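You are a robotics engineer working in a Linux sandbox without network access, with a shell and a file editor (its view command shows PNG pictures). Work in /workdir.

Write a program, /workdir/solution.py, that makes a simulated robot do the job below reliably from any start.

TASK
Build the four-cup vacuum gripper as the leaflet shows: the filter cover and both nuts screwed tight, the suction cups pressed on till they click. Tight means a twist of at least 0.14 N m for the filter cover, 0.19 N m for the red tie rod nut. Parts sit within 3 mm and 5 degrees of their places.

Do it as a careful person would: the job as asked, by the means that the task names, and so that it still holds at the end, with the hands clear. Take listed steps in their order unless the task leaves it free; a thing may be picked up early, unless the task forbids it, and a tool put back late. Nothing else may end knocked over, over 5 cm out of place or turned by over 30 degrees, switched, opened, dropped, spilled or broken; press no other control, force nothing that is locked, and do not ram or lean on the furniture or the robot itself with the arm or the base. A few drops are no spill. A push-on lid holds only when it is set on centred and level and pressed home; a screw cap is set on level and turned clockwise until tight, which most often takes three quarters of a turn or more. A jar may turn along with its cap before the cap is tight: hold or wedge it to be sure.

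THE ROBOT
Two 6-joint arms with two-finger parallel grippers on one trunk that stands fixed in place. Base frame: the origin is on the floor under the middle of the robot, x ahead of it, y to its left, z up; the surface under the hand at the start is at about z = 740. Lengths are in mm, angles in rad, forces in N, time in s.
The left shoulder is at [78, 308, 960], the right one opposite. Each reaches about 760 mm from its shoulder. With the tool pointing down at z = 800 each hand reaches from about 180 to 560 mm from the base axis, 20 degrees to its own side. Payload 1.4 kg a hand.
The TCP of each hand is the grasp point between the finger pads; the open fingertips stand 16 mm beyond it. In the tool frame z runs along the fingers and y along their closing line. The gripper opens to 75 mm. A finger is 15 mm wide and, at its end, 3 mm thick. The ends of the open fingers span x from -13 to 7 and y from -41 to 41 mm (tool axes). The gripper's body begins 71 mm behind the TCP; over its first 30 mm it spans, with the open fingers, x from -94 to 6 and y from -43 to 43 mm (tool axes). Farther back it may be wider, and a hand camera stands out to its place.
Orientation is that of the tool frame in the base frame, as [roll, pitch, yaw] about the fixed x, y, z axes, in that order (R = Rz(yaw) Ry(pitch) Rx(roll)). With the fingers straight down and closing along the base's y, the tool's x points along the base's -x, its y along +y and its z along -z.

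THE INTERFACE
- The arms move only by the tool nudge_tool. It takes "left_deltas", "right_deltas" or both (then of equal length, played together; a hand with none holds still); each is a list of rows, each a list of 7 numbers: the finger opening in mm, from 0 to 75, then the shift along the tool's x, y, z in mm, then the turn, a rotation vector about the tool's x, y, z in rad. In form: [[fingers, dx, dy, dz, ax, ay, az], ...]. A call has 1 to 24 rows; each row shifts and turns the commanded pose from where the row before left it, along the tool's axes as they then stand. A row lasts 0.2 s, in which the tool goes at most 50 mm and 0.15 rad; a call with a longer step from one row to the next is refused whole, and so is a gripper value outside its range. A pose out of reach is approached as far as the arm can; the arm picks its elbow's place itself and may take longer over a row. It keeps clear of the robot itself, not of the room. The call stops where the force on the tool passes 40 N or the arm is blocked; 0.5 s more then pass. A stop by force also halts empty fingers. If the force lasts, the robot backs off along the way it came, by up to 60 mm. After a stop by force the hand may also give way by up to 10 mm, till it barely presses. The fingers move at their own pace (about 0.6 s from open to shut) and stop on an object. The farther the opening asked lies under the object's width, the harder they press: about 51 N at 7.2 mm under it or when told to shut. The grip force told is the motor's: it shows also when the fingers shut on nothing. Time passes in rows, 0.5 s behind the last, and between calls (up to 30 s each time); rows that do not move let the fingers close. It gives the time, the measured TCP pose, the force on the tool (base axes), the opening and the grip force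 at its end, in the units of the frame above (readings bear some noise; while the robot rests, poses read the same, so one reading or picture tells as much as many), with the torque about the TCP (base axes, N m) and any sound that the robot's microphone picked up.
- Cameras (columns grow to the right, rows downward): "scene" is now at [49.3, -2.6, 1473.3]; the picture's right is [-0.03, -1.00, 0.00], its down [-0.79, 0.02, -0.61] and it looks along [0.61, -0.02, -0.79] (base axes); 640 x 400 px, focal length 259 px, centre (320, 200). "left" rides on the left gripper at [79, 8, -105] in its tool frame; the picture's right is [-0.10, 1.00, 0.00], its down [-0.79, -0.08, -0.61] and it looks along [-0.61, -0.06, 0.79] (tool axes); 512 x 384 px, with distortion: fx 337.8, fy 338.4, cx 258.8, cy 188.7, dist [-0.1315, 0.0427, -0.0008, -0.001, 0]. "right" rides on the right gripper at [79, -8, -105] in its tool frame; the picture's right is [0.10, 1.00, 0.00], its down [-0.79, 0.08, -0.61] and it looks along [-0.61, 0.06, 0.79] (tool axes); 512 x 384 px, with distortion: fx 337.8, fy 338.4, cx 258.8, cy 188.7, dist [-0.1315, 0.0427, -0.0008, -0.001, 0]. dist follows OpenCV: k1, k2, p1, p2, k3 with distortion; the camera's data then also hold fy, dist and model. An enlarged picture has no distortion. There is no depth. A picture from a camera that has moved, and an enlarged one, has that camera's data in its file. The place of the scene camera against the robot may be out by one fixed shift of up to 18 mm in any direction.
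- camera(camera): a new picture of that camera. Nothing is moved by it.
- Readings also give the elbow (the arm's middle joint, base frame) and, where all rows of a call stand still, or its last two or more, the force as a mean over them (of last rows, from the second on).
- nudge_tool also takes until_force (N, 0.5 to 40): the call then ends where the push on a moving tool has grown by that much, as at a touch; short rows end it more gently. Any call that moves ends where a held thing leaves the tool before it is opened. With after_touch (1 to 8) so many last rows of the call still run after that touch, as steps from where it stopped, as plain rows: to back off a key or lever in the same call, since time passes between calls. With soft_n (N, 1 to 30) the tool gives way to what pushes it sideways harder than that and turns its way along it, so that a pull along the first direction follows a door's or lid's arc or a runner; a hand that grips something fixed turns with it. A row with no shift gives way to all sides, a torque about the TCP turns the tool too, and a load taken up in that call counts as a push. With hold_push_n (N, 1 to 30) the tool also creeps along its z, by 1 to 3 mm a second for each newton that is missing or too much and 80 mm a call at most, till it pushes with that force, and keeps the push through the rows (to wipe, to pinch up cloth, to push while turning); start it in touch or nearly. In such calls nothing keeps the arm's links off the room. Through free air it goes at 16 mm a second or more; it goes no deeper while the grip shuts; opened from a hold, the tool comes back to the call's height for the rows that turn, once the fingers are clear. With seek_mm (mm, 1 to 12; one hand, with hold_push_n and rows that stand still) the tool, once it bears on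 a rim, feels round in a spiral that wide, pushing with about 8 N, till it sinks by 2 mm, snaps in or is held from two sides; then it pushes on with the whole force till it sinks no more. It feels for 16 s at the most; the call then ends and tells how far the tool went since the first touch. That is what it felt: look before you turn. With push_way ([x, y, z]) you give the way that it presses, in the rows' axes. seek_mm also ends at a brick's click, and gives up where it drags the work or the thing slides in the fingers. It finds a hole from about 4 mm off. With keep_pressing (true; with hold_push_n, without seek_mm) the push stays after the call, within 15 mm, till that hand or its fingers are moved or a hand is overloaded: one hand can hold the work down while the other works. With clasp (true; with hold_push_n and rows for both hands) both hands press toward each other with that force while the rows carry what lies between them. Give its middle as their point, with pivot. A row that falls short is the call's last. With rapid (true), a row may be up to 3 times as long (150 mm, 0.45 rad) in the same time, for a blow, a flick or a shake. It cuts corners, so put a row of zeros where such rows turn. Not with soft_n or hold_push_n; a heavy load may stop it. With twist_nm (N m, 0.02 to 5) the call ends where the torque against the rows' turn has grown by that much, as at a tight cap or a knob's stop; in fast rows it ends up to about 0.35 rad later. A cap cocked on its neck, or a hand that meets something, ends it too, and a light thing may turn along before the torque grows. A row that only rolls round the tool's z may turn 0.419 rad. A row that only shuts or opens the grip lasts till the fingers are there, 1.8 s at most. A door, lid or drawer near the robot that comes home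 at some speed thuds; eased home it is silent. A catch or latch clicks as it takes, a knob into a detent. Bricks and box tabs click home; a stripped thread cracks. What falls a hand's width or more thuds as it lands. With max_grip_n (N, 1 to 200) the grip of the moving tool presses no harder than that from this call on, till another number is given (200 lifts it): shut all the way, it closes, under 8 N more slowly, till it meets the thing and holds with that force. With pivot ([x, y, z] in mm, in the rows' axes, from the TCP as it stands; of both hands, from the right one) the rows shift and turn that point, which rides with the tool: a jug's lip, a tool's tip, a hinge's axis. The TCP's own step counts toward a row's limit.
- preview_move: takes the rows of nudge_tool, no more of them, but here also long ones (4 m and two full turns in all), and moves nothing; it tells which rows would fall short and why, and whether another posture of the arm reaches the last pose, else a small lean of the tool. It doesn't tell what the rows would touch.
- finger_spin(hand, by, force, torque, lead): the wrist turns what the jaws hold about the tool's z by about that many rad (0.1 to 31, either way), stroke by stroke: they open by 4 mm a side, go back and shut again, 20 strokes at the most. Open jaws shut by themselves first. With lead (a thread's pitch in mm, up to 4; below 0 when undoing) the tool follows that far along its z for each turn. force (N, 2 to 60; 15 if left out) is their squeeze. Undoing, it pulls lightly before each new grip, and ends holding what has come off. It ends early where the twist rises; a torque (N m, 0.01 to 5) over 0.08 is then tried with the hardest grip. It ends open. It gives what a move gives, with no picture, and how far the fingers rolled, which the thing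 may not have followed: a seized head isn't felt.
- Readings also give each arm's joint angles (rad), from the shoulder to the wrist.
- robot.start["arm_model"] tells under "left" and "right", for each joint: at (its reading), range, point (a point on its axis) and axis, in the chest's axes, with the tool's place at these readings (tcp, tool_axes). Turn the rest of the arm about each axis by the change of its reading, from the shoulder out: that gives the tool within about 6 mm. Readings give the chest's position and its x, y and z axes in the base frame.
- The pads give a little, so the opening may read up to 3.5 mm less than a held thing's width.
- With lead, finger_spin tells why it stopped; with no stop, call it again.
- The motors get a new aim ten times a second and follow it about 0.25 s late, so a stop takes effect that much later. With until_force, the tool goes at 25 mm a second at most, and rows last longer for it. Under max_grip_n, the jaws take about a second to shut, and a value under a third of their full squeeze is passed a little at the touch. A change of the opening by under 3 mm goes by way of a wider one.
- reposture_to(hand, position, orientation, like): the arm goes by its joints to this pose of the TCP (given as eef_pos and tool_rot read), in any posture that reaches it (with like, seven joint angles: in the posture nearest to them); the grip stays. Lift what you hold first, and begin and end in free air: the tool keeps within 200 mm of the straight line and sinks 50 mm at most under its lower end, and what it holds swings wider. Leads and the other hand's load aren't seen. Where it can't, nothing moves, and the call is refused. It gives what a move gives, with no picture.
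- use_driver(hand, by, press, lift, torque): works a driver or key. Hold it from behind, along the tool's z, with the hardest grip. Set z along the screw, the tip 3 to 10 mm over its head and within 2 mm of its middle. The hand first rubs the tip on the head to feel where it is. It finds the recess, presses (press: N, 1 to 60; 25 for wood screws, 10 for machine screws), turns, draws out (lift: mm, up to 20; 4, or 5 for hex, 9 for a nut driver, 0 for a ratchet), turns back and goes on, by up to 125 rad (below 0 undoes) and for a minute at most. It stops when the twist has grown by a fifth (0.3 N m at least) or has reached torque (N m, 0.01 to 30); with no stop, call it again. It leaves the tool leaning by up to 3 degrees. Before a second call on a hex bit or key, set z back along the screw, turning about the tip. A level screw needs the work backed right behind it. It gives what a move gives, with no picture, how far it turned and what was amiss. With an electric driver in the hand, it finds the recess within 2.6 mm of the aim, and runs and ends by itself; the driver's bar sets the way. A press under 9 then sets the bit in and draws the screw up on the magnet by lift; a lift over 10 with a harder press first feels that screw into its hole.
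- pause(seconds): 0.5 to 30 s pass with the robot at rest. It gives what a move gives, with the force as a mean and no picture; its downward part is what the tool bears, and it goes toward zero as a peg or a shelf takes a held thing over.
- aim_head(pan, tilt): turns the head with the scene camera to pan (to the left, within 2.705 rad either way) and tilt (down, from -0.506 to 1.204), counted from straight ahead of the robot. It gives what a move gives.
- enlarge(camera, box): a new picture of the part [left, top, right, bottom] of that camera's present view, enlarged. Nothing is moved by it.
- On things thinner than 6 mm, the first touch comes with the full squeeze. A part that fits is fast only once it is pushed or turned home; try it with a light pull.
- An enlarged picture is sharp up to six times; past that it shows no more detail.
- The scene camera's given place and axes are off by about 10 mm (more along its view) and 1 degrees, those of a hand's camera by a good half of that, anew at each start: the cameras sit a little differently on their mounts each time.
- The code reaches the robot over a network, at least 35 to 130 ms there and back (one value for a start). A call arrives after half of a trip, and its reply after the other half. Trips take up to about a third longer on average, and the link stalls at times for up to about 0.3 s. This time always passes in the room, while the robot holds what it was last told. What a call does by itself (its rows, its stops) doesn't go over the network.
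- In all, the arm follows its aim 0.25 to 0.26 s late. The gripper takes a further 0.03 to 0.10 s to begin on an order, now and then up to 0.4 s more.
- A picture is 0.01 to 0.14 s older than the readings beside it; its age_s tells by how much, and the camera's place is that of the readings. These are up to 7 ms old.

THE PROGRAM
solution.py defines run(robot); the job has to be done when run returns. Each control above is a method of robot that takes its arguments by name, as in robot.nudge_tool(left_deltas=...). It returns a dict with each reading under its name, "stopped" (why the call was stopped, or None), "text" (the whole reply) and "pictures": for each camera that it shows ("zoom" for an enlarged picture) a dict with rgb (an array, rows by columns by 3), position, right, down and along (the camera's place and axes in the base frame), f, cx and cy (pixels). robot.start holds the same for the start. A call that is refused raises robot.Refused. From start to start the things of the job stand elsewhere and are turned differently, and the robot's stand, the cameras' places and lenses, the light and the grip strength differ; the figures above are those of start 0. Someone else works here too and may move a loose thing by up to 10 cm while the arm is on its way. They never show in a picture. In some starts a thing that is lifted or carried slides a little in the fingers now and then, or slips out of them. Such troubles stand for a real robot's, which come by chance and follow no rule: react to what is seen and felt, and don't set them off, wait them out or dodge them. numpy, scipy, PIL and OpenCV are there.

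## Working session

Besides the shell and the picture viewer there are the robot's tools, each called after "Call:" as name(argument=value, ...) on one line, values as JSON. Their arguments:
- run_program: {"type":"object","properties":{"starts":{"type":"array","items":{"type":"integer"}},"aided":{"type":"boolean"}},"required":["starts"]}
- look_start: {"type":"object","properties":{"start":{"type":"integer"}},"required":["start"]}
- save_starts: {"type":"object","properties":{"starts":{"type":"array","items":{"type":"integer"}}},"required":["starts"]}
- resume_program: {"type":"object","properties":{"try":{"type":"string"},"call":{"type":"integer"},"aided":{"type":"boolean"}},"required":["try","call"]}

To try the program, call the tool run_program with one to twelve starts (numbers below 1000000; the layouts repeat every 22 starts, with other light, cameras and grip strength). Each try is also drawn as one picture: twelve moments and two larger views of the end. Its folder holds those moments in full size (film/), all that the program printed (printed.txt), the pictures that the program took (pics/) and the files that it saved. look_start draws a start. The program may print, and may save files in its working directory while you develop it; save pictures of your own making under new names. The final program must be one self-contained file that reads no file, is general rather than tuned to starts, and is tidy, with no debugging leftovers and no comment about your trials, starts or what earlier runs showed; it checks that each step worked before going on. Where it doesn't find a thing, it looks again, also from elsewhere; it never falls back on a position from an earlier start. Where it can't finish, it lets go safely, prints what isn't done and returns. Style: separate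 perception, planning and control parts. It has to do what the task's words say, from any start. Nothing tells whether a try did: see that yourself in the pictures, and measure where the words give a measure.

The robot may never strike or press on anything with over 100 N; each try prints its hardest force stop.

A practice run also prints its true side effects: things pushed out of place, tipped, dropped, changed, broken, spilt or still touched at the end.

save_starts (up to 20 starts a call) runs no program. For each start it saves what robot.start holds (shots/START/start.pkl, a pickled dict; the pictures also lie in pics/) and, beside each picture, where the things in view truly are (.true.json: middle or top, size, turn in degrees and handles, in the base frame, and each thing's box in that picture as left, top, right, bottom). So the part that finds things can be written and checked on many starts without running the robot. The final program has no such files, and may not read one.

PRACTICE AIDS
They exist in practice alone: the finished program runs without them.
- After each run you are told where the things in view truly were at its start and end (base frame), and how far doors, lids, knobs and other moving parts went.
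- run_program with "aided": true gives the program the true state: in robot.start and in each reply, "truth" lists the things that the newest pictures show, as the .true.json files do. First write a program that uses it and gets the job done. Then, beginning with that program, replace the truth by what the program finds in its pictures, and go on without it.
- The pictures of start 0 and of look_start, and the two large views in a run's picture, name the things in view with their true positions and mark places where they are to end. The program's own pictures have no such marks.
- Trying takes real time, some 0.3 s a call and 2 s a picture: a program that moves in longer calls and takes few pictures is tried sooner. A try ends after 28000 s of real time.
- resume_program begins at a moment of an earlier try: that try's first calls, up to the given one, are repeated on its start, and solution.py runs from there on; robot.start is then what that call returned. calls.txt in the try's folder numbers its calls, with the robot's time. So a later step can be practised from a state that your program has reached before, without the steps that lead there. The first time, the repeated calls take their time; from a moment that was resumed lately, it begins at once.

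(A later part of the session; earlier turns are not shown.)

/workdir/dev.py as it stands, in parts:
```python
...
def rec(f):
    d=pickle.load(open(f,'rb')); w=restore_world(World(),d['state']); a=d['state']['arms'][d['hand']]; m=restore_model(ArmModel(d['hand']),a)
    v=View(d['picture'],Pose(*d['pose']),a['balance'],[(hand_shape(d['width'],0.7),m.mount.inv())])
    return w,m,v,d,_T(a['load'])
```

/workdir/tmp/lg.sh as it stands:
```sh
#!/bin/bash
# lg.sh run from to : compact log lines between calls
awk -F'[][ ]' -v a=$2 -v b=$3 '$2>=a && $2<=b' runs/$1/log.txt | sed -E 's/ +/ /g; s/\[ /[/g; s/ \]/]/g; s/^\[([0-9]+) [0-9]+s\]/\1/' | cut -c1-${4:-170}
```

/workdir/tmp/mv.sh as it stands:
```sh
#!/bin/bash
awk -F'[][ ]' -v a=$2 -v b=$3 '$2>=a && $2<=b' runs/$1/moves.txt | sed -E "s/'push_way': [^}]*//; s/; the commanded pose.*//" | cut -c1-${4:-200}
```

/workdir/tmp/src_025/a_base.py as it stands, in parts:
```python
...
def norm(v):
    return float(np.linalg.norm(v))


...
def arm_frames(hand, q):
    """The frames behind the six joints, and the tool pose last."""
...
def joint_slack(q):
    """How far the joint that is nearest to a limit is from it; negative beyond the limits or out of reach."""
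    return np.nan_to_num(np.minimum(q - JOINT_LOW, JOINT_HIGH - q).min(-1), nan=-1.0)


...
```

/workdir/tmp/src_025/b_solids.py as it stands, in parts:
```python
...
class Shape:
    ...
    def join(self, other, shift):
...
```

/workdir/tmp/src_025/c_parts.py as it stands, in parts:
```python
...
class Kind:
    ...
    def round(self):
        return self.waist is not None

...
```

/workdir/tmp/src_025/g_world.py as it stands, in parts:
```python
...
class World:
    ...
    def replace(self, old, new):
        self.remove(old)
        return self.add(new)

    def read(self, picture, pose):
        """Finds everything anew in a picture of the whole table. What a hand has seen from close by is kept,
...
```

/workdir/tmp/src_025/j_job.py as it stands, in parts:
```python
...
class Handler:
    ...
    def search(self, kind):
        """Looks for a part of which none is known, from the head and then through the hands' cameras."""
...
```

```bash
cd /workdir && cat src/a_base.py | sed -n '95,197p'; tmp/mv.sh 025_start30 710 716 250; ./py -c "
from dev import *
for f in ['v0713_assembly','v0715_assembly','v0724_assembly','v0736_assembly']:
    w,m,v,d,load=rec('runs/025_start30/'+f+'.pkl'); print(d['q'],joint_slack(d['q']), [fr.p.round() for fr in arm_frames('right',d['q'])])
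ims=[cv2.imread('runs/025_start30/'+f) for f in ['v0715_assembly.jpg','v0724_assembly.jpg']]+[cv2.imread('runs/025_start31/'+f) for f in ['v0578_sight.jpg','v0589_load.jpg']]
ims=[cv2.resize(i,(700,525)) for i in ims]
cv2.imwrite('tmp/a.png',np.vstack([np.hstack(ims[:2]),np.hstack(ims[2:])]))"; ls runs/025_start30/film
```

```text
    def axis(self):
        return self.R[:, 2]

    @property
    def yaw(self):
        return azimuth(self.R[:, 0])

    def inv(self):
        return Pose(self.R.T, -self.R.T @ self.p)

    def shifted(self, shift):
        return Pose(self.R, self.p + shift)

    def nudged(self, twist):
        """Shifted by twist[:3] and turned about its own origin by twist[3:], in the outer axes."""
        return Pose(rot(twist[3:]) @ self.R, self.p + twist[:3])

    def turned_about(self, R, point):
        return Pose(R @ self.R, R @ (self.p - point) + point)

    def twist_to(self, other):
        return np.r_[other.p - self.p, rotvec(other.R @ self.R.T)]


def tool_axes(direction, lean):
    """Tool orientation with a level closing line: the fingers point down, leaning by `lean`
    toward the azimuth `direction`, and the camera sits on the side opposite to `direction`."""
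    return rot_z(direction) @ rot_y(-lean) @ np.diag([-1.0, 1.0, -1.0])


# ======================================================================================
# Arm kinematics
# ======================================================================================

SIDE = {'left': 1.0, 'right': -1.0}
SHOULDER_X, SHOULDER_Y, SHOULDER_Z, SHOULDER_OUT = 60.0, 300.0, 960.0, 20.0
UPPER_ARM, FOREARM, WRIST_DROP = 264.0, (245.0, 60.0), 74.0
TOOL_OFFSET, TOOL_LENGTH = 44.0, 166.3
JOINT_LOW = vec(-1.3, -1.2, 0.33, -1.535, 0.2, -2.059)
JOINT_HIGH = vec(1.7, 2.0, 2.9, 1.535, 2.94, 2.059)
JOINT_STIFFNESS = vec(80, 80, 80, 10, 10, 10)


def shoulder(hand):
    return vec(SHOULDER_X, SIDE[hand] * SHOULDER_Y, SHOULDER_Z)


def arm_frames(hand, q):
    """The frames behind the six joints, and the tool pose last."""
    s = SIDE[hand]
    steps = [Pose(rot_z(-s * q[0]), shoulder(hand)),
             Pose(rot_y(q[1]), (SHOULDER_OUT, 0, 0)),
             Pose(rot_y(q[2] - math.pi / 2), (0, 0, UPPER_ARM)),
             Pose(rot_y(q[3] - math.pi / 2), (FOREARM[0], 0, FOREARM[1])),
             Pose(rot_x(s * (q[4] - math.pi / 2)), (0, 0, -WRIST_DROP)),
             Pose(rot_z(s * q[5])),
             Pose(np.diag([-1.0, 1.0, -1.0]), (-TOOL_OFFSET, 0, -TOOL_LENGTH))]
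    return list(itertools.accumulate(steps, lambda a, b: a * b))


def tool_pose(hand, q):
    return arm_frames(hand, q)[-1]


def tool_poses(hand, q):
    """As tool_pose, for a stack of joint readings: the rotations and the positions."""
    s = SIDE[hand]
    swing, upper, lower, pitch = -s * q[:, 0], q[:, 1], q[:, 1] + q[:, 2] - math.pi / 2, q[:, 1:4].sum(1) - math.pi
    wrist = Rotation.from_euler('ZYX', np.c_[swing, pitch, s * (q[:, 4] - math.pi / 2)])
    R = (wrist * Rotation.from_rotvec(s * q[:, 5:] * UP)).as_matrix() * (-1, 1, -1)
    out = SHOULDER_OUT + UPPER_ARM * np.sin(upper) + FOREARM[0] * np.cos(lower) + FOREARM[1] * np.sin(lower) - WRIST_DROP * np.sin(pitch)
    up = UPPER_ARM * np.cos(upper) - FOREARM[0] * np.sin(lower) + FOREARM[1] * np.cos(lower) - WRIST_DROP * np.cos(pitch)
    return R, shoulder(hand) + np.c_[out * np.cos(swing), out * np.sin(swing), up] + R @ (TOOL_OFFSET, 0, TOOL_LENGTH)


def joints_for(hand, R, p):
    """Elbow-up joint angles for one tool pose or a stack of them, whatever their limits; NaN where the arm is too short."""
    s = SIDE[hand]
    wrist = R @ (-TOOL_OFFSET, 0, -TOOL_LENGTH) + p - shoulder(hand)
    swing = np.arctan2(wrist[..., 1], wrist[..., 0])
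    cos, sin = np.cos(swing)[..., None], np.sin(swing)[..., None]
    ahead, aside = cos * R[..., 0, :] + sin * R[..., 1, :], cos * R[..., 1, :] - sin * R[..., 0, :]
    pitch = np.arctan2(-ahead[..., 2], -R[..., 2, 2])
    side_tilt, roll = np.arcsin(np.clip(aside[..., 2], -1, 1)), np.arctan2(-aside[..., 0], aside[..., 1])
    x = np.hypot(wrist[..., 0], wrist[..., 1]) - SHOULDER_OUT + WRIST_DROP * np.sin(pitch)
    z = wrist[..., 2] + WRIST_DROP * np.cos(pitch)
    span, forearm = np.hypot(x, z), math.hypot(*FOREARM)
    span = np.where((span > 100) & (span < UPPER_ARM + forearm), span, np.nan)
    upper = np.arctan2(x, z) - np.arccos((UPPER_ARM ** 2 + span ** 2 - forearm ** 2) / (2 * UPPER_ARM * span))
    lower = math.atan2(FOREARM[1], FOREARM[0]) - np.arctan2(z - UPPER_ARM * np.cos(upper), x - UPPER_ARM * np.sin(upper))
    return np.stack([-s * swing, upper, lower - upper + math.pi / 2, wrap(pitch - lower + math.pi / 2),
                     s * side_tilt + math.pi / 2, s * roll], axis=-1)


def joint_slack(q):
    """How far the joint that is nearest to a limit is from it; negative beyond the limits or out of reach."""
    return np.nan_to_num(np.minimum(q - JOINT_LOW, JOINT_HIGH - q).min(-1), nan=-1.0)


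def giving(hand, q, force):
    """How far the soft joints give way under a force at the TCP."""
    jacobian = np.array([tool_pose(hand, q + 1e-3 * step).p - tool_pose(hand, q).p for step in np.eye(6)])
    return jacobian @ force / JOINT_STIFFNESS
[711 1164.3] nudge r 24  p [328.4, 210.3, 923.9] F [2.0, 4.2, -0.1] T [0.0, 0.02, 0.04] w 18.5 44.9 
[712 1165.9] nudge r 5  p [272.3, 232.6, 890.4] F [1.0, 1.6, -1.0] T [-0.02, -0.01, 0.01] w 18.5 44.7 
[714 1167.6] nudge r 4  p [277.8, 240.0, 884.0] F [-1.3, -2.0, -0.4] T [0.0, -0.04, -0.01] w 18.5 45.2 
[ 1.16  0.95  0.84  0.82  1.36 -0.32] 0.5051324845043481 [array([  60., -300.,  960.]), array([  68., -282.,  960.]), array([ 155.,  -85., 1113.]), array([ 257.,  146., 1118.]), array([ 272.,  180., 1054.]), array([ 272.,  180., 1054.]), array([272., 233., 890.])]
[ 1.15  1.    0.78  0.82  1.34 -0.32] 0.4503151576630447 [array([  60., -300.,  960.]), array([  68., -282.,  960.]), array([ 160.,  -79., 1103.]), array([ 264.,  150., 1110.]), array([ 279.,  185., 1047.]), array([ 279.,  185., 1047.]), array([278., 240., 884.])]
[ 1.13  0.94  0.97  0.63  1.31 -0.32] 0.5667813875344434 [array([  60., -300.,  960.]), array([  68., -282.,  960.]), array([ 159.,  -88., 1115.]), array([ 265.,  139., 1090.]), array([ 283.,  176., 1028.]), array([ 283.,  176., 1028.]), array([280., 241., 869.])]
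[ 1.15  0.98  0.86  0.75  1.34 -0.32] 0.5301430999936891 [array([  60., -300.,  960.]), array([  68., -282.,  960.]), array([ 159.,  -82., 1107.]), array([ 262.,  148., 1099.]), array([ 278.,  183., 1036.]), array([ 278.,  183., 1036.]), array([276., 240., 873.])]
00_0s.png
01_76s.png
02_167s.png
03_333s.png
04_642s.png
05_849s.png
06_1166s.png
07_1595s.png
08_2106s.png
09_2460s.png
10_2650s.png
11_2657s.png
```

View /workdir/tmp/a.png

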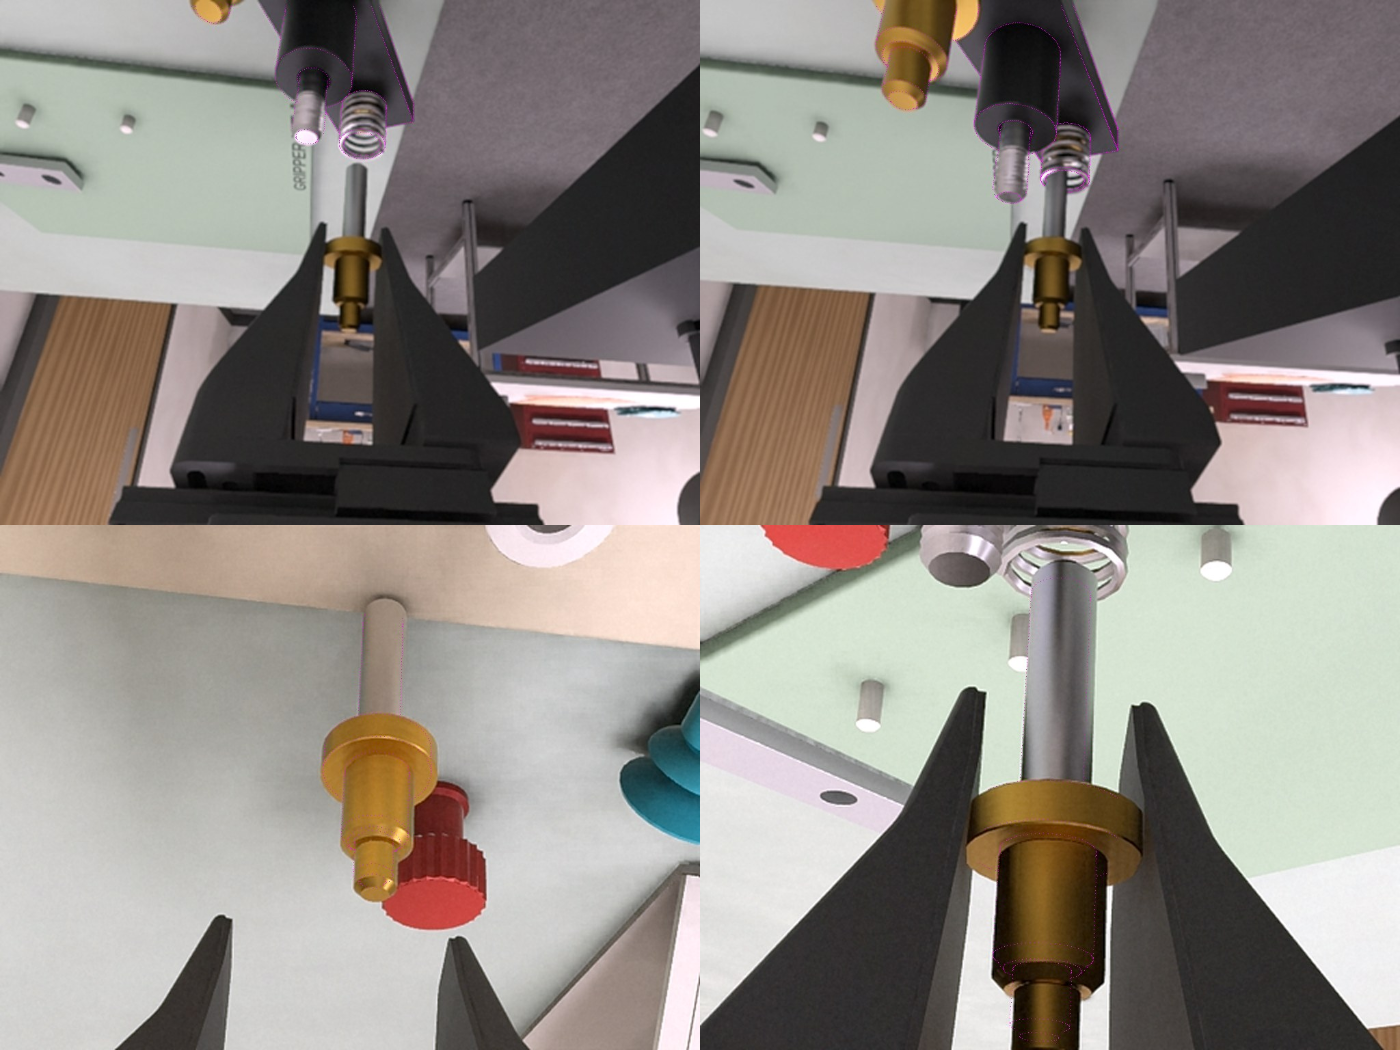

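```bash
cd /workdir && cat > tmp/stat1.py <<'E'
import re,glob,sys,collections,numpy as np
np.set_printoptions(precision=2,suppress=True,linewidth=200)
L=collections.defaultdict(list); S=collections.defaultdict(list); V=collections.defaultdict(list)
for f in sorted(glob.glob(f'/workdir/runs/{sys.argv[1]}_*/log.txt')):
    lines=open(f).read().splitlines(); run=f.split('/')[-2]
    off=[np.array(re.search(r'TRUE\[(.*?)\]',l).group(1).split(),float) for l in lines if ' assembly ' in l and 'TRUE' in l]
    off=np.median(off,0) if off else np.zeros(3); kind=None
    for l in lines:
        call=l.split()[0][1:]
        m=re.search(r'PLAN (\D+?) \[',l)
        if m: kind=m.group(1)
        t=re.search(r'TRUE\[(.*?)\]',l); e=np.array(t.group(1).split(),float)-off*(1,1,0) if t else np.full(3,np.nan)
        m=re.search(r'\] load (\S+)',l)
        if m: L[kind].append((float(m.group(1)),e,run,call))
        m=re.search(r'\] sight (\D+?) (\d\S+) (\S+)',l)
        if m: S[m.group(1)].append((float(m.group(2)),e,run,call))
        m=re.search(r'\] VERIFY (\D+?) (-?\d\S+) (\S+)',l)
        if m: V[m.group(1)].append((float(m.group(3)),e,run,call))
for name,D in (('LOAD',L),('SIGHT',S),('VERIFY',V)):
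    print(name)
    for k,v in D.items():
        s=np.array([x[0] for x in v]); print(' ',k,len(v),np.percentile(s,(2,10,50,90)),'low:',' '.join(f'{x[2][9:]}/{x[3]}:{x[0]}({np.linalg.norm(x[1]):.0f})' for x in sorted(v,key=lambda x:x[0])[:7]))
E
./py tmp/stat1.py 025
```

```text
LOAD
  filter cover 34 [0.78 0.8  0.86 0.91] low: 24/157:0.78(1) 31/171:0.78(1) 37/206:0.79(3) 37/96:0.8(2) 38/149:0.8(2) 31/166:0.81(1) 37/93:0.81(1)
  flange 26 [0.59 0.64 0.67 0.74] low: 37/166:0.59(3) 25/329:0.6(5) 35/117:0.63(2) 41/117:0.64(5) 25/331:0.65(7) 31/128:0.65(2) 35/115:0.65(3)
  filter element 40 [0.36 0.74 0.91 0.95] low: 25/531:0.07(418) 25/534:0.44(145) 22/130:0.68(2) 41/134:0.7(6) 30/117:0.75(4) 30/119:0.79(2) 35/133:0.81(1)
  spacer 70 [0.52 0.59 0.72 0.84] low: 37/151:0.51(2) 37/114:0.52(2) 37/342:0.52(1) 37/364:0.53(3) 37/112:0.55(2) 22/335:0.56(3) 23/98:0.56(1)
  carrier bar 25 [0.79 0.8  0.87 0.88] low: 37/411:0.79(3) 38/365:0.79(7) 37/386:0.8(3) 37/407:0.8(3) 30/390:0.82(3) 38/369:0.82(2) 31/372:0.83(2)
  spring 163 [0.42 0.49 0.56 0.63] low: 22/521:0.38(5) 22/524:0.39(2) 23/491:0.42(3) 37/730:0.42(5) 24/467:0.44(1) 24/418:0.45(1) 24/465:0.45(2)
  plunger 131 [0.36 0.45 0.81 0.87] low: 31/713:0.29(8) 36/575:0.32(6) 38/606:0.35(14) 31/584:0.37(14) 31/610:0.42(14) 36/582:0.42(3) 38/673:0.42(12)
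  keeper bar 29 [0.41 0.65 0.86 0.96] low: 31/878:0.36(5) 31/902:0.45(7) 31/889:0.53(3) 31/934:0.68(2) 37/1048:0.68(1) 36/689:0.69(1) 30/765:0.74(4)
  nut 78 [0.52 0.56 0.62 0.72] low: 25/310:0.5(4) 23/884:0.52(152) 37/1086:0.52(289) 23/714:0.54(3) 23/889:0.55(163) 37/1256:0.55(2) 38/835:0.55(1)
  suction cup 144 [0.6  0.66 0.75 0.83] low: 30/1493:0.26(nan) 23/1080:0.54(nan) 30/1466:0.58(nan) 30/1479:0.6(nan) 31/1408:0.62(555) 35/1181:0.63(nan) 31/1383:0.64(161)
SIGHT
  filter cover 23 [0.65 0.66 0.73 0.78] low: 38/135:0.65(3) 31/160:0.66(1) 35/165:0.66(1) 36/135:0.66(3) 35/149:0.67(1) 30/150:0.68(1) 31/83:0.69(1)
  flange 26 [0.52 0.69 0.76 0.81] low: 25/338:0.35(12) 31/135:0.68(2) 23/126:0.69(3) 25/322:0.69(3) 23/109:0.7(6) 37/176:0.7(1) 36/109:0.72(0)
  filter element 24 [0.   0.17 0.79 0.84] low: 25/510:0.0(9980) 25/541:0.0(16030) 26/162:0.0(2326) 25/523:0.55(425) 25/369:0.62(15) 36/111:0.68(1) 35/127:0.69(1)
  spacer 48 [0.   0.53 0.62 0.76] low: 26/370:0.0(26617) 26/406:0.0(41541) 37/358:0.5(1) 37/158:0.51(1) 31/302:0.52(2) 37/121:0.54(1) 37/143:0.55(1)
  carrier bar 13 [0.82 0.84 0.86 0.88] low: 37/401:0.82(4) 31/366:0.84(2) 38/359:0.84(6) 24/364:0.85(2) 30/381:0.85(3) 22/353:0.86(5) 37/380:0.86(2)
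  spring 101 [0.42 0.48 0.58 0.67] low: 30/403:0.0(444) 31/507:0.42(6) 37/856:0.42(2) 35/525:0.43(3) 35/499:0.47(1) 26/140:0.48(1) 30/542:0.48(4)
  plunger 65 [0.48 0.73 0.8  0.85] low: 38/599:0.43(11) 31/578:0.44(12) 38/774:0.57(7) 38/758:0.62(3) 38/740:0.71(2) 31/532:0.73(1) 31/723:0.73(1)
  keeper bar 19 [0.67 0.69 0.88 0.92] low: 31/808:0.67(2) 36/639:0.68(4) 31/834:0.69(2) 31/911:0.76(1) 24/691:0.8(2) 37/1037:0.82(2) 36/659:0.84(2)
  nut 56 [0.49 0.63 0.69 0.74] low: 25/319:0.46(4) 25/304:0.48(1) 31/117:0.61(2) 26/980:0.62(3) 41/906:0.62(2) 31/950:0.63(4) 41/76:0.63(3)
  suction cup 80 [0.18 0.73 0.8  0.85] low: 31/1570:0.0(921) 37/74:0.0(nan) 30/1503:0.31(nan) 41/1135:0.5(nan) 35/1172:0.68(nan) 22/1025:0.72(nan) 31/1525:0.72(559)
VERIFY
  filter element 12 [0.81 0.85 0.9  0.95] low: 37/198:0.8(1) 23/148:0.85(1) 38/133:0.86(2) 31/158:0.87(1) 25/489:0.88(4) 26/203:0.89(1) 24/143:0.91(0)
  filter cover 202 [0.75 0.78 0.83 0.86] low: 31/184:0.71(4) 38/253:0.71(1) 36/298:0.73(1) 38/162:0.73(4) 37/313:0.75(1) 31/211:0.76(3) 38/175:0.76(4)
  spacer 23 [0.5  0.53 0.67 0.73] low: 23/310:0.5(1) 35/379:0.5(1) 30/333:0.53(2) 36/322:0.54(1) 41/371:0.57(1) 26/367:0.61(1) 31/322:0.64(2)
  carrier bar 11 [0.78 0.8  0.85 0.9 ] low: 31/385:0.78(1) 23/354:0.8(1) 38/379:0.82(0) 30/400:0.83(0) 37/421:0.83(1) 35/401:0.85(1) 36/407:0.86(2)
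  spring 44 [0.64 0.7  0.76 0.84] low: 38/532:0.63(2) 38/433:0.64(2) 36/515:0.69(0) 23/383:0.7(1) 26/492:0.7(1) 30/440:0.7(1) 35/481:0.71(1)
  plunger 47 [0.22 0.51 0.79 0.86] low: 30/736:0.19(14) 30/755:0.22(13) 31/781:0.38(12) 31/702:0.39(12) 31/761:0.39(13) 37/1010:0.59(2) 37/912:0.68(1)
  keeper bar 11 [0.68 0.71 0.8  0.89] low: 37/1059:0.67(2) 22/674:0.71(1) 38/820:0.72(2) 26/782:0.77(2) 36/699:0.78(1) 30/780:0.8(1) 31/947:0.8(1)
  nut 449 [0.68 0.7  0.73 0.78] low: 30/1303:0.67(2) 36/930:0.67(7) 38/888:0.67(4) 23/772:0.68(5) 23/803:0.68(3) 23/816:0.68(2) 23/942:0.68(161)
  suction cup 41 [0.79 0.8  0.85 0.88] low: 22/1023:0.78(nan) 22/1045:0.79(nan) 24/1135:0.79(nan) 38/1196:0.79(nan) 26/1191:0.8(nan) 31/1299:0.81(289) 23/1147:0.82(nan)
```

```bash
cd /workdir && for r in 22 23 24 26 30 31 35 36 37 38 41; do grep "SETBACK\|TAKE BACK\|DRAG\|HINDR" runs/025_start$r/log.txt | cut -c1-110 | sed "s/^/$r /"; done | grep -v "^30 \[15"
```

```text
23 [1080 1958s] SETBACK the suction cup does not lie in the fingers as it should
24 [689 1199s] PLAN DRAG [587.74  73.12 744.11] left [120.   0.   8.] [-170.    0.    0.] [ 0.15 -0.57 -0.81] [49
24 [726 1258s] SETBACK the arm was stopped on its way: stopped in row 7 (left hand): the held thing left the tool
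26 [162 232s] SETBACK the filter element is not where it was
26 [370 568s] SETBACK the spacer is not where it was
26 [406 611s] SETBACK the spacer is not where it was
30 [362 602s] TAKE BACK 21.1 21.2
30 [403 680s] SETBACK the spring is not where it was
30 [740 1217s] TAKE BACK 18.5 18.5
30 [1086 1796s] SETBACK the nut does not get tight
30 [1490 2618s] SETBACK the flange is not where it was
31 [653 1078s] SETBACK the plunger does not go into its place
31 [707 1153s] TAKE BACK 18.5 18.5
31 [713 1160s] SETBACK the plunger does not lie in the fingers as it should
31 [766 1227s] TAKE BACK 18.5 18.5
31 [805 1302s] PLAN DRAG [649.96 254.57 744.02] left [-120.    0.    8.] [ -56.94 -212.5     0.  ] [ 0.37 -0.64 -
31 [832 1340s] PLAN DRAG [616.96  48.18 744.11] right [-120.    0.    8.] [-115.91   31.06    0.  ] [ 0.51  0.29 
31 [899 1496s] SETBACK the flange is not where it was
31 [1405 2582s] SETBACK the suction cup does not go into its place
31 [1515 2830s] SETBACK the suction cup does not go into its place
31 [1570 2927s] SETBACK the suction cup is not where it was
35 [619 1005s] SETBACK the arm was stopped on its way: stopped in row 11 (right hand): the held thing left the to
35 [1073 1928s] SETBACK the suction cup does not lie in the fingers as it should
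36 [374 635s] SETBACK the carrier bar has slipped out of the fingers
36 [636 1099s] PLAN DRAG [673.1   98.36 744.07] left [-120.    0.    8.] [-120.    0.    0.] [ 0.7  -0.4  -0.59] 
36 [657 1133s] PLAN DRAG [635.14  88.31 744.04] left [-120.    0.    8.] [-190.53  110.      0.  ] [ 0.29 -0.51 -
37 [74 127s] SETBACK the suction cup is not where it was
37 [130 210s] SETBACK the spacer has slipped out of the fingers
37 [387 618s] SETBACK the arm was stopped on its way: stopped in row 8 (left hand): the held thing left the tool;
37 [430 680s] SETBACK the spring has slipped out of the fingers
37 [431 681s] SETBACK the arm was stopped on its way: stopped in row 1 (left hand): the held thing left the tool;
37 [548 852s] SETBACK the spring does not go into its place
37 [845 1307s] SETBACK the spring does not go into its place
38 [670 1169s] SETBACK the plunger does not go into its place
41 [1145 2106s] SETBACK the flange is not where it was
```

```bash
cd /workdir && tmp/lg.sh 025_start30 795 850 130 | cut -c1-130; echo ...;  tmp/lg.sh 025_start30 850 1174 130 | grep "stroke\|VERIFY\|TIGH" | awk 'NR%6<2' | cut -c1-110
```

```text
795 load 0.6 [0.18 0.01 -0.22] [0.1 0. 0.] at [-1.45 -0. 7.5] 24.8 TRUE[28.3 -448.7 -130.3] tilt0 yaw163.0
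798 before [0. 0. 0.] [0.3 0.89 5.] [0.2 -0.2 -0.2]
799 tap [1.2 1.55 11.75] [0.4 -0.4 -0.2] [-0.1, 0.3, 3.3]
800 seek [1.83 -1.56 6.67] [-0. -1.6 -0.7] [-0.5, 1.1, 6.0] 
802 turned 45 [0.91 -1.84 7.29] [-0.3 -0.5 -44.] [1.2, 1.1, 3.1] 0.06 
804 pull [0.62 0.34 0.56] [-0.3 0.3 0.] [-3.9, -4.7, -5.5]
809 assembly 0.79 885 [2.41 -0.97 0.35] [0.1 0.1 -0.] TRUE[4.6 1.8 -0.4] tilt0 yaw-63.0
809 VERIFY nut 6.6 0.78 TRUE[27.2 -448.3 -100.6] tilt0 yaw163.0
809 CHECKPOINT screw nut right
811 assembly 0.74 1178 [-0.32 -0.2 1.01] [0.1 0.1 0.1] TRUE[4.9 2. -1.] tilt0 yaw-63.0
813 assembly 0.73 1174 [-1.13 1.12 1.14] [0.1 0. 0.1] TRUE[6.1 0.9 -1.1] tilt0 yaw-63.0
815 assembly 0.76 1113 [1.45 -1.01 1.03] [0.1 0.1 -0.1] TRUE[4.6 1.8 -1.] tilt0 yaw-63.0
815 VERIFY nut 7.3 0.7 TRUE[27.1 -448.4 -101.4] tilt0 yaw163.0
818 stroke 45 [-1.66 -0.76 -0.52] [-0.3 0. -44.5] 0.05 
822 assembly 0.71 1071 [-0.19 -0.16 0.99] [0.1 -0. -0.] TRUE[4.9 2. -1.] tilt0 yaw-64.0
822 VERIFY nut 7.8 0.72 TRUE[27.5 -448.2 -101.4] tilt0 yaw163.0
824 stroke 45 [-0.24 -0.79 -1.17] [0.2 -0.1 -44.3] 0.04 
828 assembly 0.74 1062 [-0.12 -0.01 1.06] [0.1 0.1 0.] TRUE[4.9 2.1 -1.1] tilt0 yaw-64.0
828 VERIFY nut 7.5 0.72 TRUE[27.4 -448.1 -101.3] tilt0 yaw163.0
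831 stroke 45 [-1.29 -1.19 -1.36] [-0. 0.2 -44.8] 0.04 
835 assembly 0.76 1069 [0.77 -0.15 1.17] [0.2 0.1 -0.1] TRUE[4.1 2.2 -1.2] tilt0 yaw-64.0
835 VERIFY nut 7.1 0.73 TRUE[26.7 -447.8 -101.4] tilt0 yaw163.0
838 stroke 45 [-0.77 -0.48 -1.06] [-0.1 -0.1 -44.7] 0.04 
842 assembly 0.75 1051 [-0.22 0.01 1.19] [0.2 0.1 -0.] TRUE[4.4 2.2 -1.2] tilt0 yaw-64.0
842 VERIFY nut 7.2 0.71 TRUE[27. -447.8 -101.4] tilt0 yaw163.0
845 stroke 45 [-0.87 -0.76 -0.82] [-0.2 0.1 -44.6] 0.0 
849 assembly 0.74 1066 [-1.32 0.7 1.21] [0.1 0. 0.2] TRUE[5.7 1.5 -1.2] tilt0 yaw-64.0
849 VERIFY nut 7.3 0.7 TRUE[28.2 -448.7 -101.5] tilt0 yaw163.0
...
852 stroke 45 [-1.59 0.47 -0.46] [0.2 -0. -44.6] 0.08 
870 VERIFY nut 6.6 0.71 TRUE[27. -448. -101.2] tilt0 yaw163.0
873 stroke 45 [-0.12 -2.05 -0.64] [-0.1 -0.1 -44.7] 0.08 
891 VERIFY nut 6.2 0.72 TRUE[26.8 -448.5 -101.5] tilt0 yaw163.0
894 stroke 45 [-0.72 -1.09 -1.41] [0. 0.3 -44.6] 0.06 
911 VERIFY nut 5.5 0.74 TRUE[26.6 -448.3 -101.4] tilt0 yaw163.0
914 stroke 45 [-1.77 -0.3 -0.76] [0.1 0.1 -44.7] 0.04 
932 VERIFY nut 5.3 0.72 TRUE[26.5 -448.2 -101.4] tilt0 yaw163.0
935 stroke 45 [-0.22 -0.69 -0.92] [0. 0.4 -45.] 0.05 
952 VERIFY nut 4.6 0.72 TRUE[27.1 -448.9 -101.4] tilt0 yaw163.0
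955 stroke 45 [-0.4 -0.28 -0.79] [0. 0.1 -44.4] 0.01 
972 VERIFY nut 4.0 0.71 TRUE[26.4 -448.4 -101.3] tilt0 yaw163.0
975 stroke 45 [-1.1 -1.98 -1.15] [-0.1 0.1 -44.7] 0.04 
992 VERIFY nut 3.7 0.73 TRUE[27.1 -449.1 -101.4] tilt0 yaw163.0
995 stroke 45 [-0.13 -0.12 -1.07] [0.4 0.1 -44.6] 0.01 
1013 VERIFY nut 3.0 0.7 TRUE[26.5 -448.4 -101.3] tilt0 yaw163.0
1016 stroke 45 [-0.01 -1.85 -0.72] [-0. 0. -44.5] -0.03 
1033 VERIFY nut 2.5 0.73 TRUE[27.3 -450.1 -101.2] tilt0 yaw163.0
1036 stroke 45 [0.29 0.03 -0.3] [-0. 0.1 -44.4] 0.03 
1053 VERIFY nut 2.4 0.73 TRUE[25.8 -448.6 -101.3] tilt0 yaw163.0
1055 stroke 45 [-0.9 -0.99 -0.87] [0. 0.4 -44.8] 0.0 
1072 VERIFY nut 2.0 0.73 TRUE[26. -449.1 -101.5] tilt0 yaw163.0
1075 stroke 45 [-0.42 -0.21 0.04] [0.2 0. -44.8] 0.01 
1111 VERIFY nut 1.6 0.74 TRUE[26.3 -449.7 -100.6] tilt0 yaw163.0
1114 stroke 45 [-0.9 0.3 -0.33] [0. 0.1 -44.6] 0.04 
1132 VERIFY nut 1.9 0.78 TRUE[25.2 -449.2 -100.8] tilt0 yaw163.0
1135 stroke 45 [-0.69 -0.69 -0.09] [-0.1 -0.1 -44.9] 0.03 
1153 VERIFY nut 1.7 0.75 TRUE[25. -448.9 -100.7] tilt0 yaw163.0
1156 stroke 45 [-0.29 -1.05 -0.39] [-0.4 0.4 -34.2] -0.01 
```

```bash
cd /workdir && tmp/lg.sh 025_start31 862 947 140; echo; tmp/lg.sh 025_start41 1125 1160 150
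```

```text
864 load 0.83 [-0.76 -0.03 0.43] [-0.1 -0.1 -0.] at [2.88 -0.03 11.84] 26.9 TRUE[-0.9 6.1 -1.4] tilt2 yaw-131.0
866 assembly 0.74 400 [-1.14 2.08 0.4] [0. -0.1 0.1] TRUE[0.7 2.8 -0.4] tilt0 yaw-117.0
867 load 0.87 [0.11 0.07 -0.1] [0.2 -0. -0.1] at [3. 0.04 11.75] 26.9 TRUE[1.4 4.2 -1.] tilt1 yaw-117.0
871 before [0. 0. 0.] [-0.74 -0.35 2.12] [0. 0.1 0.2]
872 tap [0.64 1.12 -0.16] [0.3 -0.2 0.2] [-1.1, -0.1, 1.2]
873 seek [1.46 -0.28 -2.66] [5.8 -4.3 1.5] [0.0, 3.8, 5.7] 
877 assembly 0.52 378 [0.93 -0.26 0.2] [0.1 -0. -0.1] TRUE[-0.3 3.1 -0.2] tilt0 yaw-117.0
878 load 0.36 [3.97 -0.85 0.3] [-1.1 1.4 -0.3] at [6.97 -0.81 12.05] 26.9 TRUE[1. 8.7 2.4] tilt8 yaw-117.0
882 before [0. 0. 0.] [0.97 1.9 3.69] [0.5 -0.7 0.]
883 tap [3.82 4.44 2.04] [1.1 -1.3 0.] [-0.3, -0.5, -0.1]
884 seek [8.52 7.26 -3.1] [5.7 -4.5 -0.1] [-0.7, 0.8, 5.2] 
888 assembly 0.44 400 [-0.27 0.23 0.48] [0.1 -0. -0.] TRUE[0. 2.9 -0.5] tilt0 yaw-117.0
889 load 0.53 [-1.69 0.66 -0.88] [1.2 9.3 0.7] at [5.28 -0.15 11.17] 26.9 TRUE[1.4 7.1 0.5] tilt10 yaw-117.0
893 before [-1.5 0. 0.] [-0.48 1.64 5.04] [0.4 -0.3 -0.]
894 tap [1.54 1.3 0.06] [0.4 -0.4 -0.] [0.3, -0.3, 0.8]
895 seek [4.06 1.5 -3.11] [5.8 -5.8 1.5] [-1.4, -1.3, 3.7] 
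899 assembly 0.2 150 [1.81 -0.34 0.12] [0.1 -0. -0.4] TRUE[-1.8 3.2 -0.1] tilt0 yaw-117.0
899 SETBACK the flange is not where it was
902 load 0.45 [-0.83 1.4 -3.02] [0.3 25.5 2.] at [4.45 1.25 8.16] 26.9 TRUE[6.6 4.4 -2.2] tilt15 yaw-180.0
902 put down 0.0
903 again [10.88 -4.24 12.87] [-1. -2.7 -0.1]
904 again [6.21 -2.92 7.44] [-0.5 -1.4 0.1]
911 sight keeper bar 0.76 0.65 [6.53 -2.23 -0.66] [0. 0.1 4.4] TRUE[0.4 5.3 0.6] tilt0 yaw-178.0
926 SURVEY missing [] TRUE[-0.6 4.7 -0.] tilt0 yaw-117.0
926 PLAN keeper bar [459.59 -421.27 743.35] r dir2 lean12 sl12 op45 > r dir63 lean12 sl12 op45 0.5 final
928 sight keeper bar 0.93 0.91 [-0.56 -0.77 1.3] [-0.8 -0.3 -0.1] TRUE[1. 6. -0.7] tilt0 yaw-178.0
931 at grip [-0.21 0.48 -0.31] [-0. 0.3 0.]
934 load 0.68 [0.01 0. 0.27] [0.3 -0.3 0.] at [-0.47 0. 11.98] 27.4 TRUE[0.9 6.4 -0.7] tilt1 yaw-178.0
936 assembly 0.75 576 [-0.19 0.02 0.49] [0.1 0.1 -0.] TRUE[-0.6 4.7 -0.5] tilt0 yaw-117.0
937 load 0.86 [0.23 -0. -0.33] [0.9 0. -0.2] at [-0.24 -0. 11.65] 27.4 TRUE[0.6 5.3 -0.9] tilt1 yaw-117.0
941 before [0. 0. 0.] [0.93 0.39 2.91] [0.3 -0. -0.1]
942 tap [-1.01 -0.27 -7.44] [-0.1 0.2 -0.1] [0.5, 0.4, -1.7]
943 SHORT keeper bar 0.0 [-0.96 -0.59 -0.02] [-0.1 0.1 -0.1] [0.1, -0.8, 2.5]
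947 assembly 0.72 715 [-0.37 0.83 -0.07] [0.1 -0. -0.1] TRUE[-0. 3.9 0.1] tilt0 yaw-117.0
947 VERIFY keeper bar -0.5 0.8 TRUE[-0. 4. 0.1] tilt0 yaw-117.0
947 CHECKPOINT before nut -80.0
947 PLAN nut [500.33 169.39 757.18] l dir60 lean0 sl0 op42 > l dir45 lean0 sl0 op42 0.4 final

1126 before [0. 0. 0.] [0.77 -0.05 3.14] [-0. -0.2 0.1]
1127 tap [0.45 -0.54 1.58] [-0. 0.2 0.] [-0.5, -0.1, 1.5] 
1128 seek [0.73 -0.73 0.64] [-0.1 -0. 0.1] [-0.3, -0.3, -0.3] 
1132 assembly 0.7 693 [-0.43 -0.34 0.49] [0.1 -0.1 -0.5] TRUE[-6.9 2.1 -0.5] tilt0 yaw-126.0
1132 VERIFY suction cup 0.7 0.82 
1132 CHECKPOINT before suction cup 120.0
1132 PLAN suction cup [582.01 -73.5 760.49] r dir30 lean18 sl18 op49 > r dir15 lean18 sl18 op49 0.8 final
1135 sight suction cup 0.5 0.77 [11.21 6.21 0.94] [-0.5 0.7 -0.] 
1136 again [-5.71 -0.74 -10.32] [-0.5 1.4 -0.3]
1137 again [-3.05 -1.13 -8.79] [-0.5 1.3 -0.1]
1140 at grip [0.03 -0.04 1.14] [0. -0.2 -0.1]
1143 load 0.8 [5.52 -0.01 -7.43] [0.6 -0.8 -0.] at [5.53 -0.01 2.13] 29.8 
1145 assembly 0.3 684 [2.57 -0.93 0.05] [-0. -0. -0.3] TRUE[-9.6 3. -0.1] tilt0 yaw-126.0
1145 SETBACK the flange is not where it was
1148 load 0.8 [0.06 -0.01 -0.1] [0. 0. -0.] at [5.59 -0.01 2.03] 29.8 
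1148 put down 0.0
1155 sight suction cup 0.75 0.9 [0.31 -0.08 -0.47] [-0.1 0.5 -0.] 
```

```bash
cd /workdir && cat > tmp/four.py <<'E'
import cv2,sys,numpy as np,glob
ims=[]
for a in sys.argv[1:]:
    r,c=a.split('/'); f=sorted(glob.glob(f'/workdir/runs/{r.replace("_","_start")}/v{int(c):04d}_*.jpg'))[-1]
    im=cv2.imread(f); im=cv2.resize(im,(640,480),interpolation=cv2.INTER_AREA) if im.shape[1]<1200 else cv2.resize(im,(640,480),interpolation=cv2.INTER_AREA)
    cv2.putText(im,a,(5,20),0,.7,(0,0,255),2); ims.append(im)
n=2 if len(ims)<=4 else 3
while len(ims)%n: ims.append(0*ims[0])
im=np.vstack([np.hstack(ims[k:k+n]) for k in range(0,len(ims),n)])
cv2.imwrite('/workdir/tmp/a.png',im if n==2 else cv2.resize(im,None,fx=.8,fy=.8,interpolation=cv2.INTER_AREA))
E
./py tmp/four.py 025_41/1135 025_41/1145 025_23/1080 025_35/1073 025_38/599 025_36/575; tmp/lg.sh 025_start23 1060 1082 140;  tmp/lg.sh 025_start35 1055 1075 140; tmp/lg.sh 025_start38 597 625 140; tmp/lg.sh 025_start36 565 600 140
```

```text
1062 load 0.83 [0.15 0.1 -0.33] [-0.2 0.2 0.] at [-1.16 0.1 8.77] 30.6 
1065 assembly 0.78 592 [2.55 0.31 0.69] [0.1 0. -0.1] TRUE[3.6 -13.7 -0.7] tilt0 yaw-112.0
1067 assembly 0.78 618 [-1.1 -0.74 0.09] [-0. 0. 0.1] TRUE[4.7 -13.1 -0.1] tilt0 yaw-112.0
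1068 load 0.83 [0.05 -0.01 -0.04] [-0.1 0. 0.] at [-1.12 0.09 8.74] 30.6 
1071 before [0. 0. 0.] [-0.35 -0.46 3.39] [0.1 0.1 0.1]
1072 tap [1.47 1.57 8.09] [0.5 -0.7 -0.3] [-0.2, -0.4, 1.8] 
1073 seek [-1.28 5.55 5.02] [5.1 -5.9 -0.1] [0.0, -0.7, 6.3] 
1074 press 8 [-1.65 5.66 4.56] [5.1 -5.7 -1.] [1.1, -1.3, 6.8] 30.6 
1075 press 12 [-2.43 5.51 2.81] [4.8 -5.3 -0.9] [0.4, -2.0, 11.5] 30.6 
1076 press 16 [-1.92 5.26 0.14] [4.6 -5.4 -1.] [0.5, -1.7, 13.6] 30.6 
1079 assembly 0.81 848 [-1.74 1.65 0.39] [0.1 0. 0.2] TRUE[6.5 -14.7 -0.4] tilt0 yaw-112.0
1080 load 0.54 [-0.04 0.19 -0.33] [1.4 26.8 0.1] at [-1.16 0.28 8.4] 30.6 
1080 SETBACK the suction cup does not lie in the fingers as it should
1055 press 8 [1.58 0.37 5.86] [4. -2.7 0.2] [-0.2, 0.4, 8.3] 30.3 
1056 press 12 [0.99 -0.04 5.08] [3.9 -2.7 0.2] [-0.5, -0.1, 11.4] 30.3 
1057 press 16 [1.7 -0.67 3.21] [3.8 -2.7 0.2] [0.6, 0.9, 14.2] 30.3 
1060 assembly 0.72 557 [-0.67 0.27 0.29] [0.1 0.1 0.1] TRUE[-0.1 0.5 -0.3] tilt0 yaw-121.0
1061 load 0.83 [0.82 -0.04 -1.07] [0.7 14. 0.] at [-0.08 0.01 5.87] 30.3 
1064 before [0. 0. 0.] [0.58 0.5 6.29] [0.5 -0.3 0.]
1065 tap [1.59 2.18 8.09] [0.5 -0.8 -0.1] [-1.3, -1.2, 2.5] 
1066 seek [1.83 3.19 1.02] [2.5 -3.3 -0.8] [-0.2, -0.8, 0.5] 
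1067 press 8 [0.59 1.67 -1.72] [2. -2.8 -0.7] [1.4, -0.1, 8.1] 30.3 
1068 press 12 [-0.3 1.45 -3.19] [1.8 -3.1 -0.6] [0.3, -0.7, 11.8] 30.3 
1069 press 16 [-1.07 0.44 -4.54] [1.4 -2.9 -0.6] [0.1, 0.2, 15.2] 30.3 
1072 assembly 0.75 846 [-0.43 0.54 0.66] [0.1 0.1 0.3] TRUE[0.4 -0. -0.7] tilt0 yaw-121.0
1073 load 0.8 [0.78 -0.06 -1.01] [1.6 13.4 -0.] at [0.7 -0.05 4.87] 30.3 
1073 SETBACK the suction cup does not lie in the fingers as it should
597 assembly 0.75 541 [1.06 0.6 0.13] [-0.1 0.1 -0.1] TRUE[10.1 -10.6 -0.1] tilt0 yaw52.0
597 VERIFY plunger 0.9 0.8 TRUE[10.9 -10.5 -0.6] tilt0 yaw-89.0
597 CHECKPOINT before plunger 40.0
597 PLAN plunger [586.13 -223.41 770.26] r dir0 lean18 sl18 op37 > r dir15 lean18 sl18 op37 0.5 final
599 sight plunger 0.43 0.59 [-2.94 4.48 0.72] [-0. 0.2 0.] TRUE[2.7 -13.1 7.] tilt0 yaw-36.0
602 again [-1.28 -0.33 -5.66] [-0.1 0.6 -0.1]
603 at grip [-0.58 -0.2 -1.97] [-0.1 0.6 -0.1]
606 load 0.35 [-3.83 0.72 -0.22] [-0.1 -0.8 -0.] at [-4.33 0.72 9.67] 17.9 TRUE[-1.4 -12.5 5.7] tilt2 yaw-35.0
608 assembly 0.76 710 [0.28 -0.84 -0.11] [-0.1 -0.1 -0.] TRUE[10. -9.8 0.1] tilt0 yaw52.0
610 assembly 0.79 652 [-1.5 1.17 -0.32] [-0.1 -0.1 0.2] TRUE[11.5 -11. 0.3] tilt0 yaw52.0
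611 load 0.45 [0.95 -0.22 -1.31] [1.5 1.6 -0.] at [-3.38 0.5 8.36] 17.9 TRUE[3.2 -13.3 6.3] tilt1 yaw-20.0
614 again [-0.01 0.33 -4.05] [-0.2 0.1 -0.4]
615 before [0. 0. 0.] [0.33 -0.33 6.45] [0.3 -0.2 0.1]
616 tap [-0.37 1.02 5.41] [0.3 -0.3 0.3] [-1.1, -1.9, 10.0]
617 seek [1.5 -0.85 5.84] [2.6 -1.3 -0.5] [-0.5, 0.2, 6.4] 
620 assembly 0.78 641 [0.84 -1.16 -0.1] [-0.1 -0. -0.1] TRUE[10.6 -9.9 0.1] tilt0 yaw52.0
621 load 0.44 [-0.26 0. 0.38] [-0.1 0.1 0.] at [-3.64 0.5 8.74] 17.9 TRUE[1.2 -12.9 5.9] tilt4 yaw-20.0
622 again [-1.77 -0.57 -4.03] [-0.7 0.7 -0.]
625 before [0. 0. 0.] [0.38 0.09 5.93] [0.2 0. -0.1]
565 assembly 0.7 807 [0. -0.01 -0.03] [-0.1 0.1 0.2] TRUE[-12.5 10.8 0.] tilt0 yaw117.0
565 VERIFY plunger 0.4 0.76 TRUE[-12.3 11.1 -0.5] tilt0 yaw2.0
565 CHECKPOINT before plunger -120.0
565 PLAN plunger [614.96 -248.94 778.22] r dir-105 lean-6 sl-6 op37 > r dir150 lean-6 sl-6 op37 0.3 final
568 sight plunger 0.82 0.51 [3.17 -1.64 1.56] [0.2 -0.1 0.1] TRUE[-18. 11.7 -1.8] tilt0 yaw-130.0
570 again [-1.48 1.11 -6.82] [-0.3 0.7 0.]
572 at grip [0.37 1.05 -0.33] [0.1 -0.3 0.4]
575 load 0.32 [1.69 0.38 -0.09] [0.6 -0.1 0.] at [0.97 0.38 10.21] 18.5 TRUE[-17.7 9.4 -2.1] tilt7 yaw-130.0
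579 assembly 0.75 598 [-1.27 1.31 -0.02] [0. -0.1 0.1] TRUE[-11.1 9.5 0.] tilt0 yaw117.0
581 assembly 0.74 563 [-0.41 0.26 0.08] [0.1 -0.1 -0.] TRUE[-10.7 9.3 -0.1] tilt0 yaw117.0
582 load 0.42 [0.3 0.14 -0.29] [0.6 -0.7 0.] at [1.27 0.52 9.92] 18.5 TRUE[-10.3 10.2 -1.8] tilt6 yaw125.0
585 before [0. 0. 0.] [-0.05 0.1 1.68] [-0.4 -0.1 0.1]
586 tap [0.91 -0.12 1.2] [-0.1 -0.3 0.] [0.3, 0.8, 2.2]
587 seek [0.36 1.42 0.08] [-0.8 -2.4 -0.2] [-0.6, -1.3, 6.7] 
590 assembly 0.72 559 [0.85 -0.72 -0.03] [0.1 -0.2 -0.6] TRUE[-11.4 10. 0.] tilt0 yaw117.0
591 load 0.86 [-0.53 -0.43 0.68] [5.3 -0.9 0.] at [0.73 0.09 10.6] 18.5 TRUE[-11.1 9.9 -1.3] tilt7 yaw125.0
592 again [-3.57 -8.96 -6.01] [-2.4 1.1 -0.5]
593 again [-2.35 -6.41 -4.38] [-1.5 0.8 -0.1]
596 before [0. 0. 0.] [-0.63 -1.61 0.97] [-0.7 0.3 -0.2]
597 tap [-0.27 0.19 -6.48] [-0.2 0.1 -0.2] [0.1, -0.9, -0.6]
599 SHORT plunger 0.0 [-0.97 0.82 3.59] [0.4 0.3 -0.1] [0.0, -0.3, 9.9]
```

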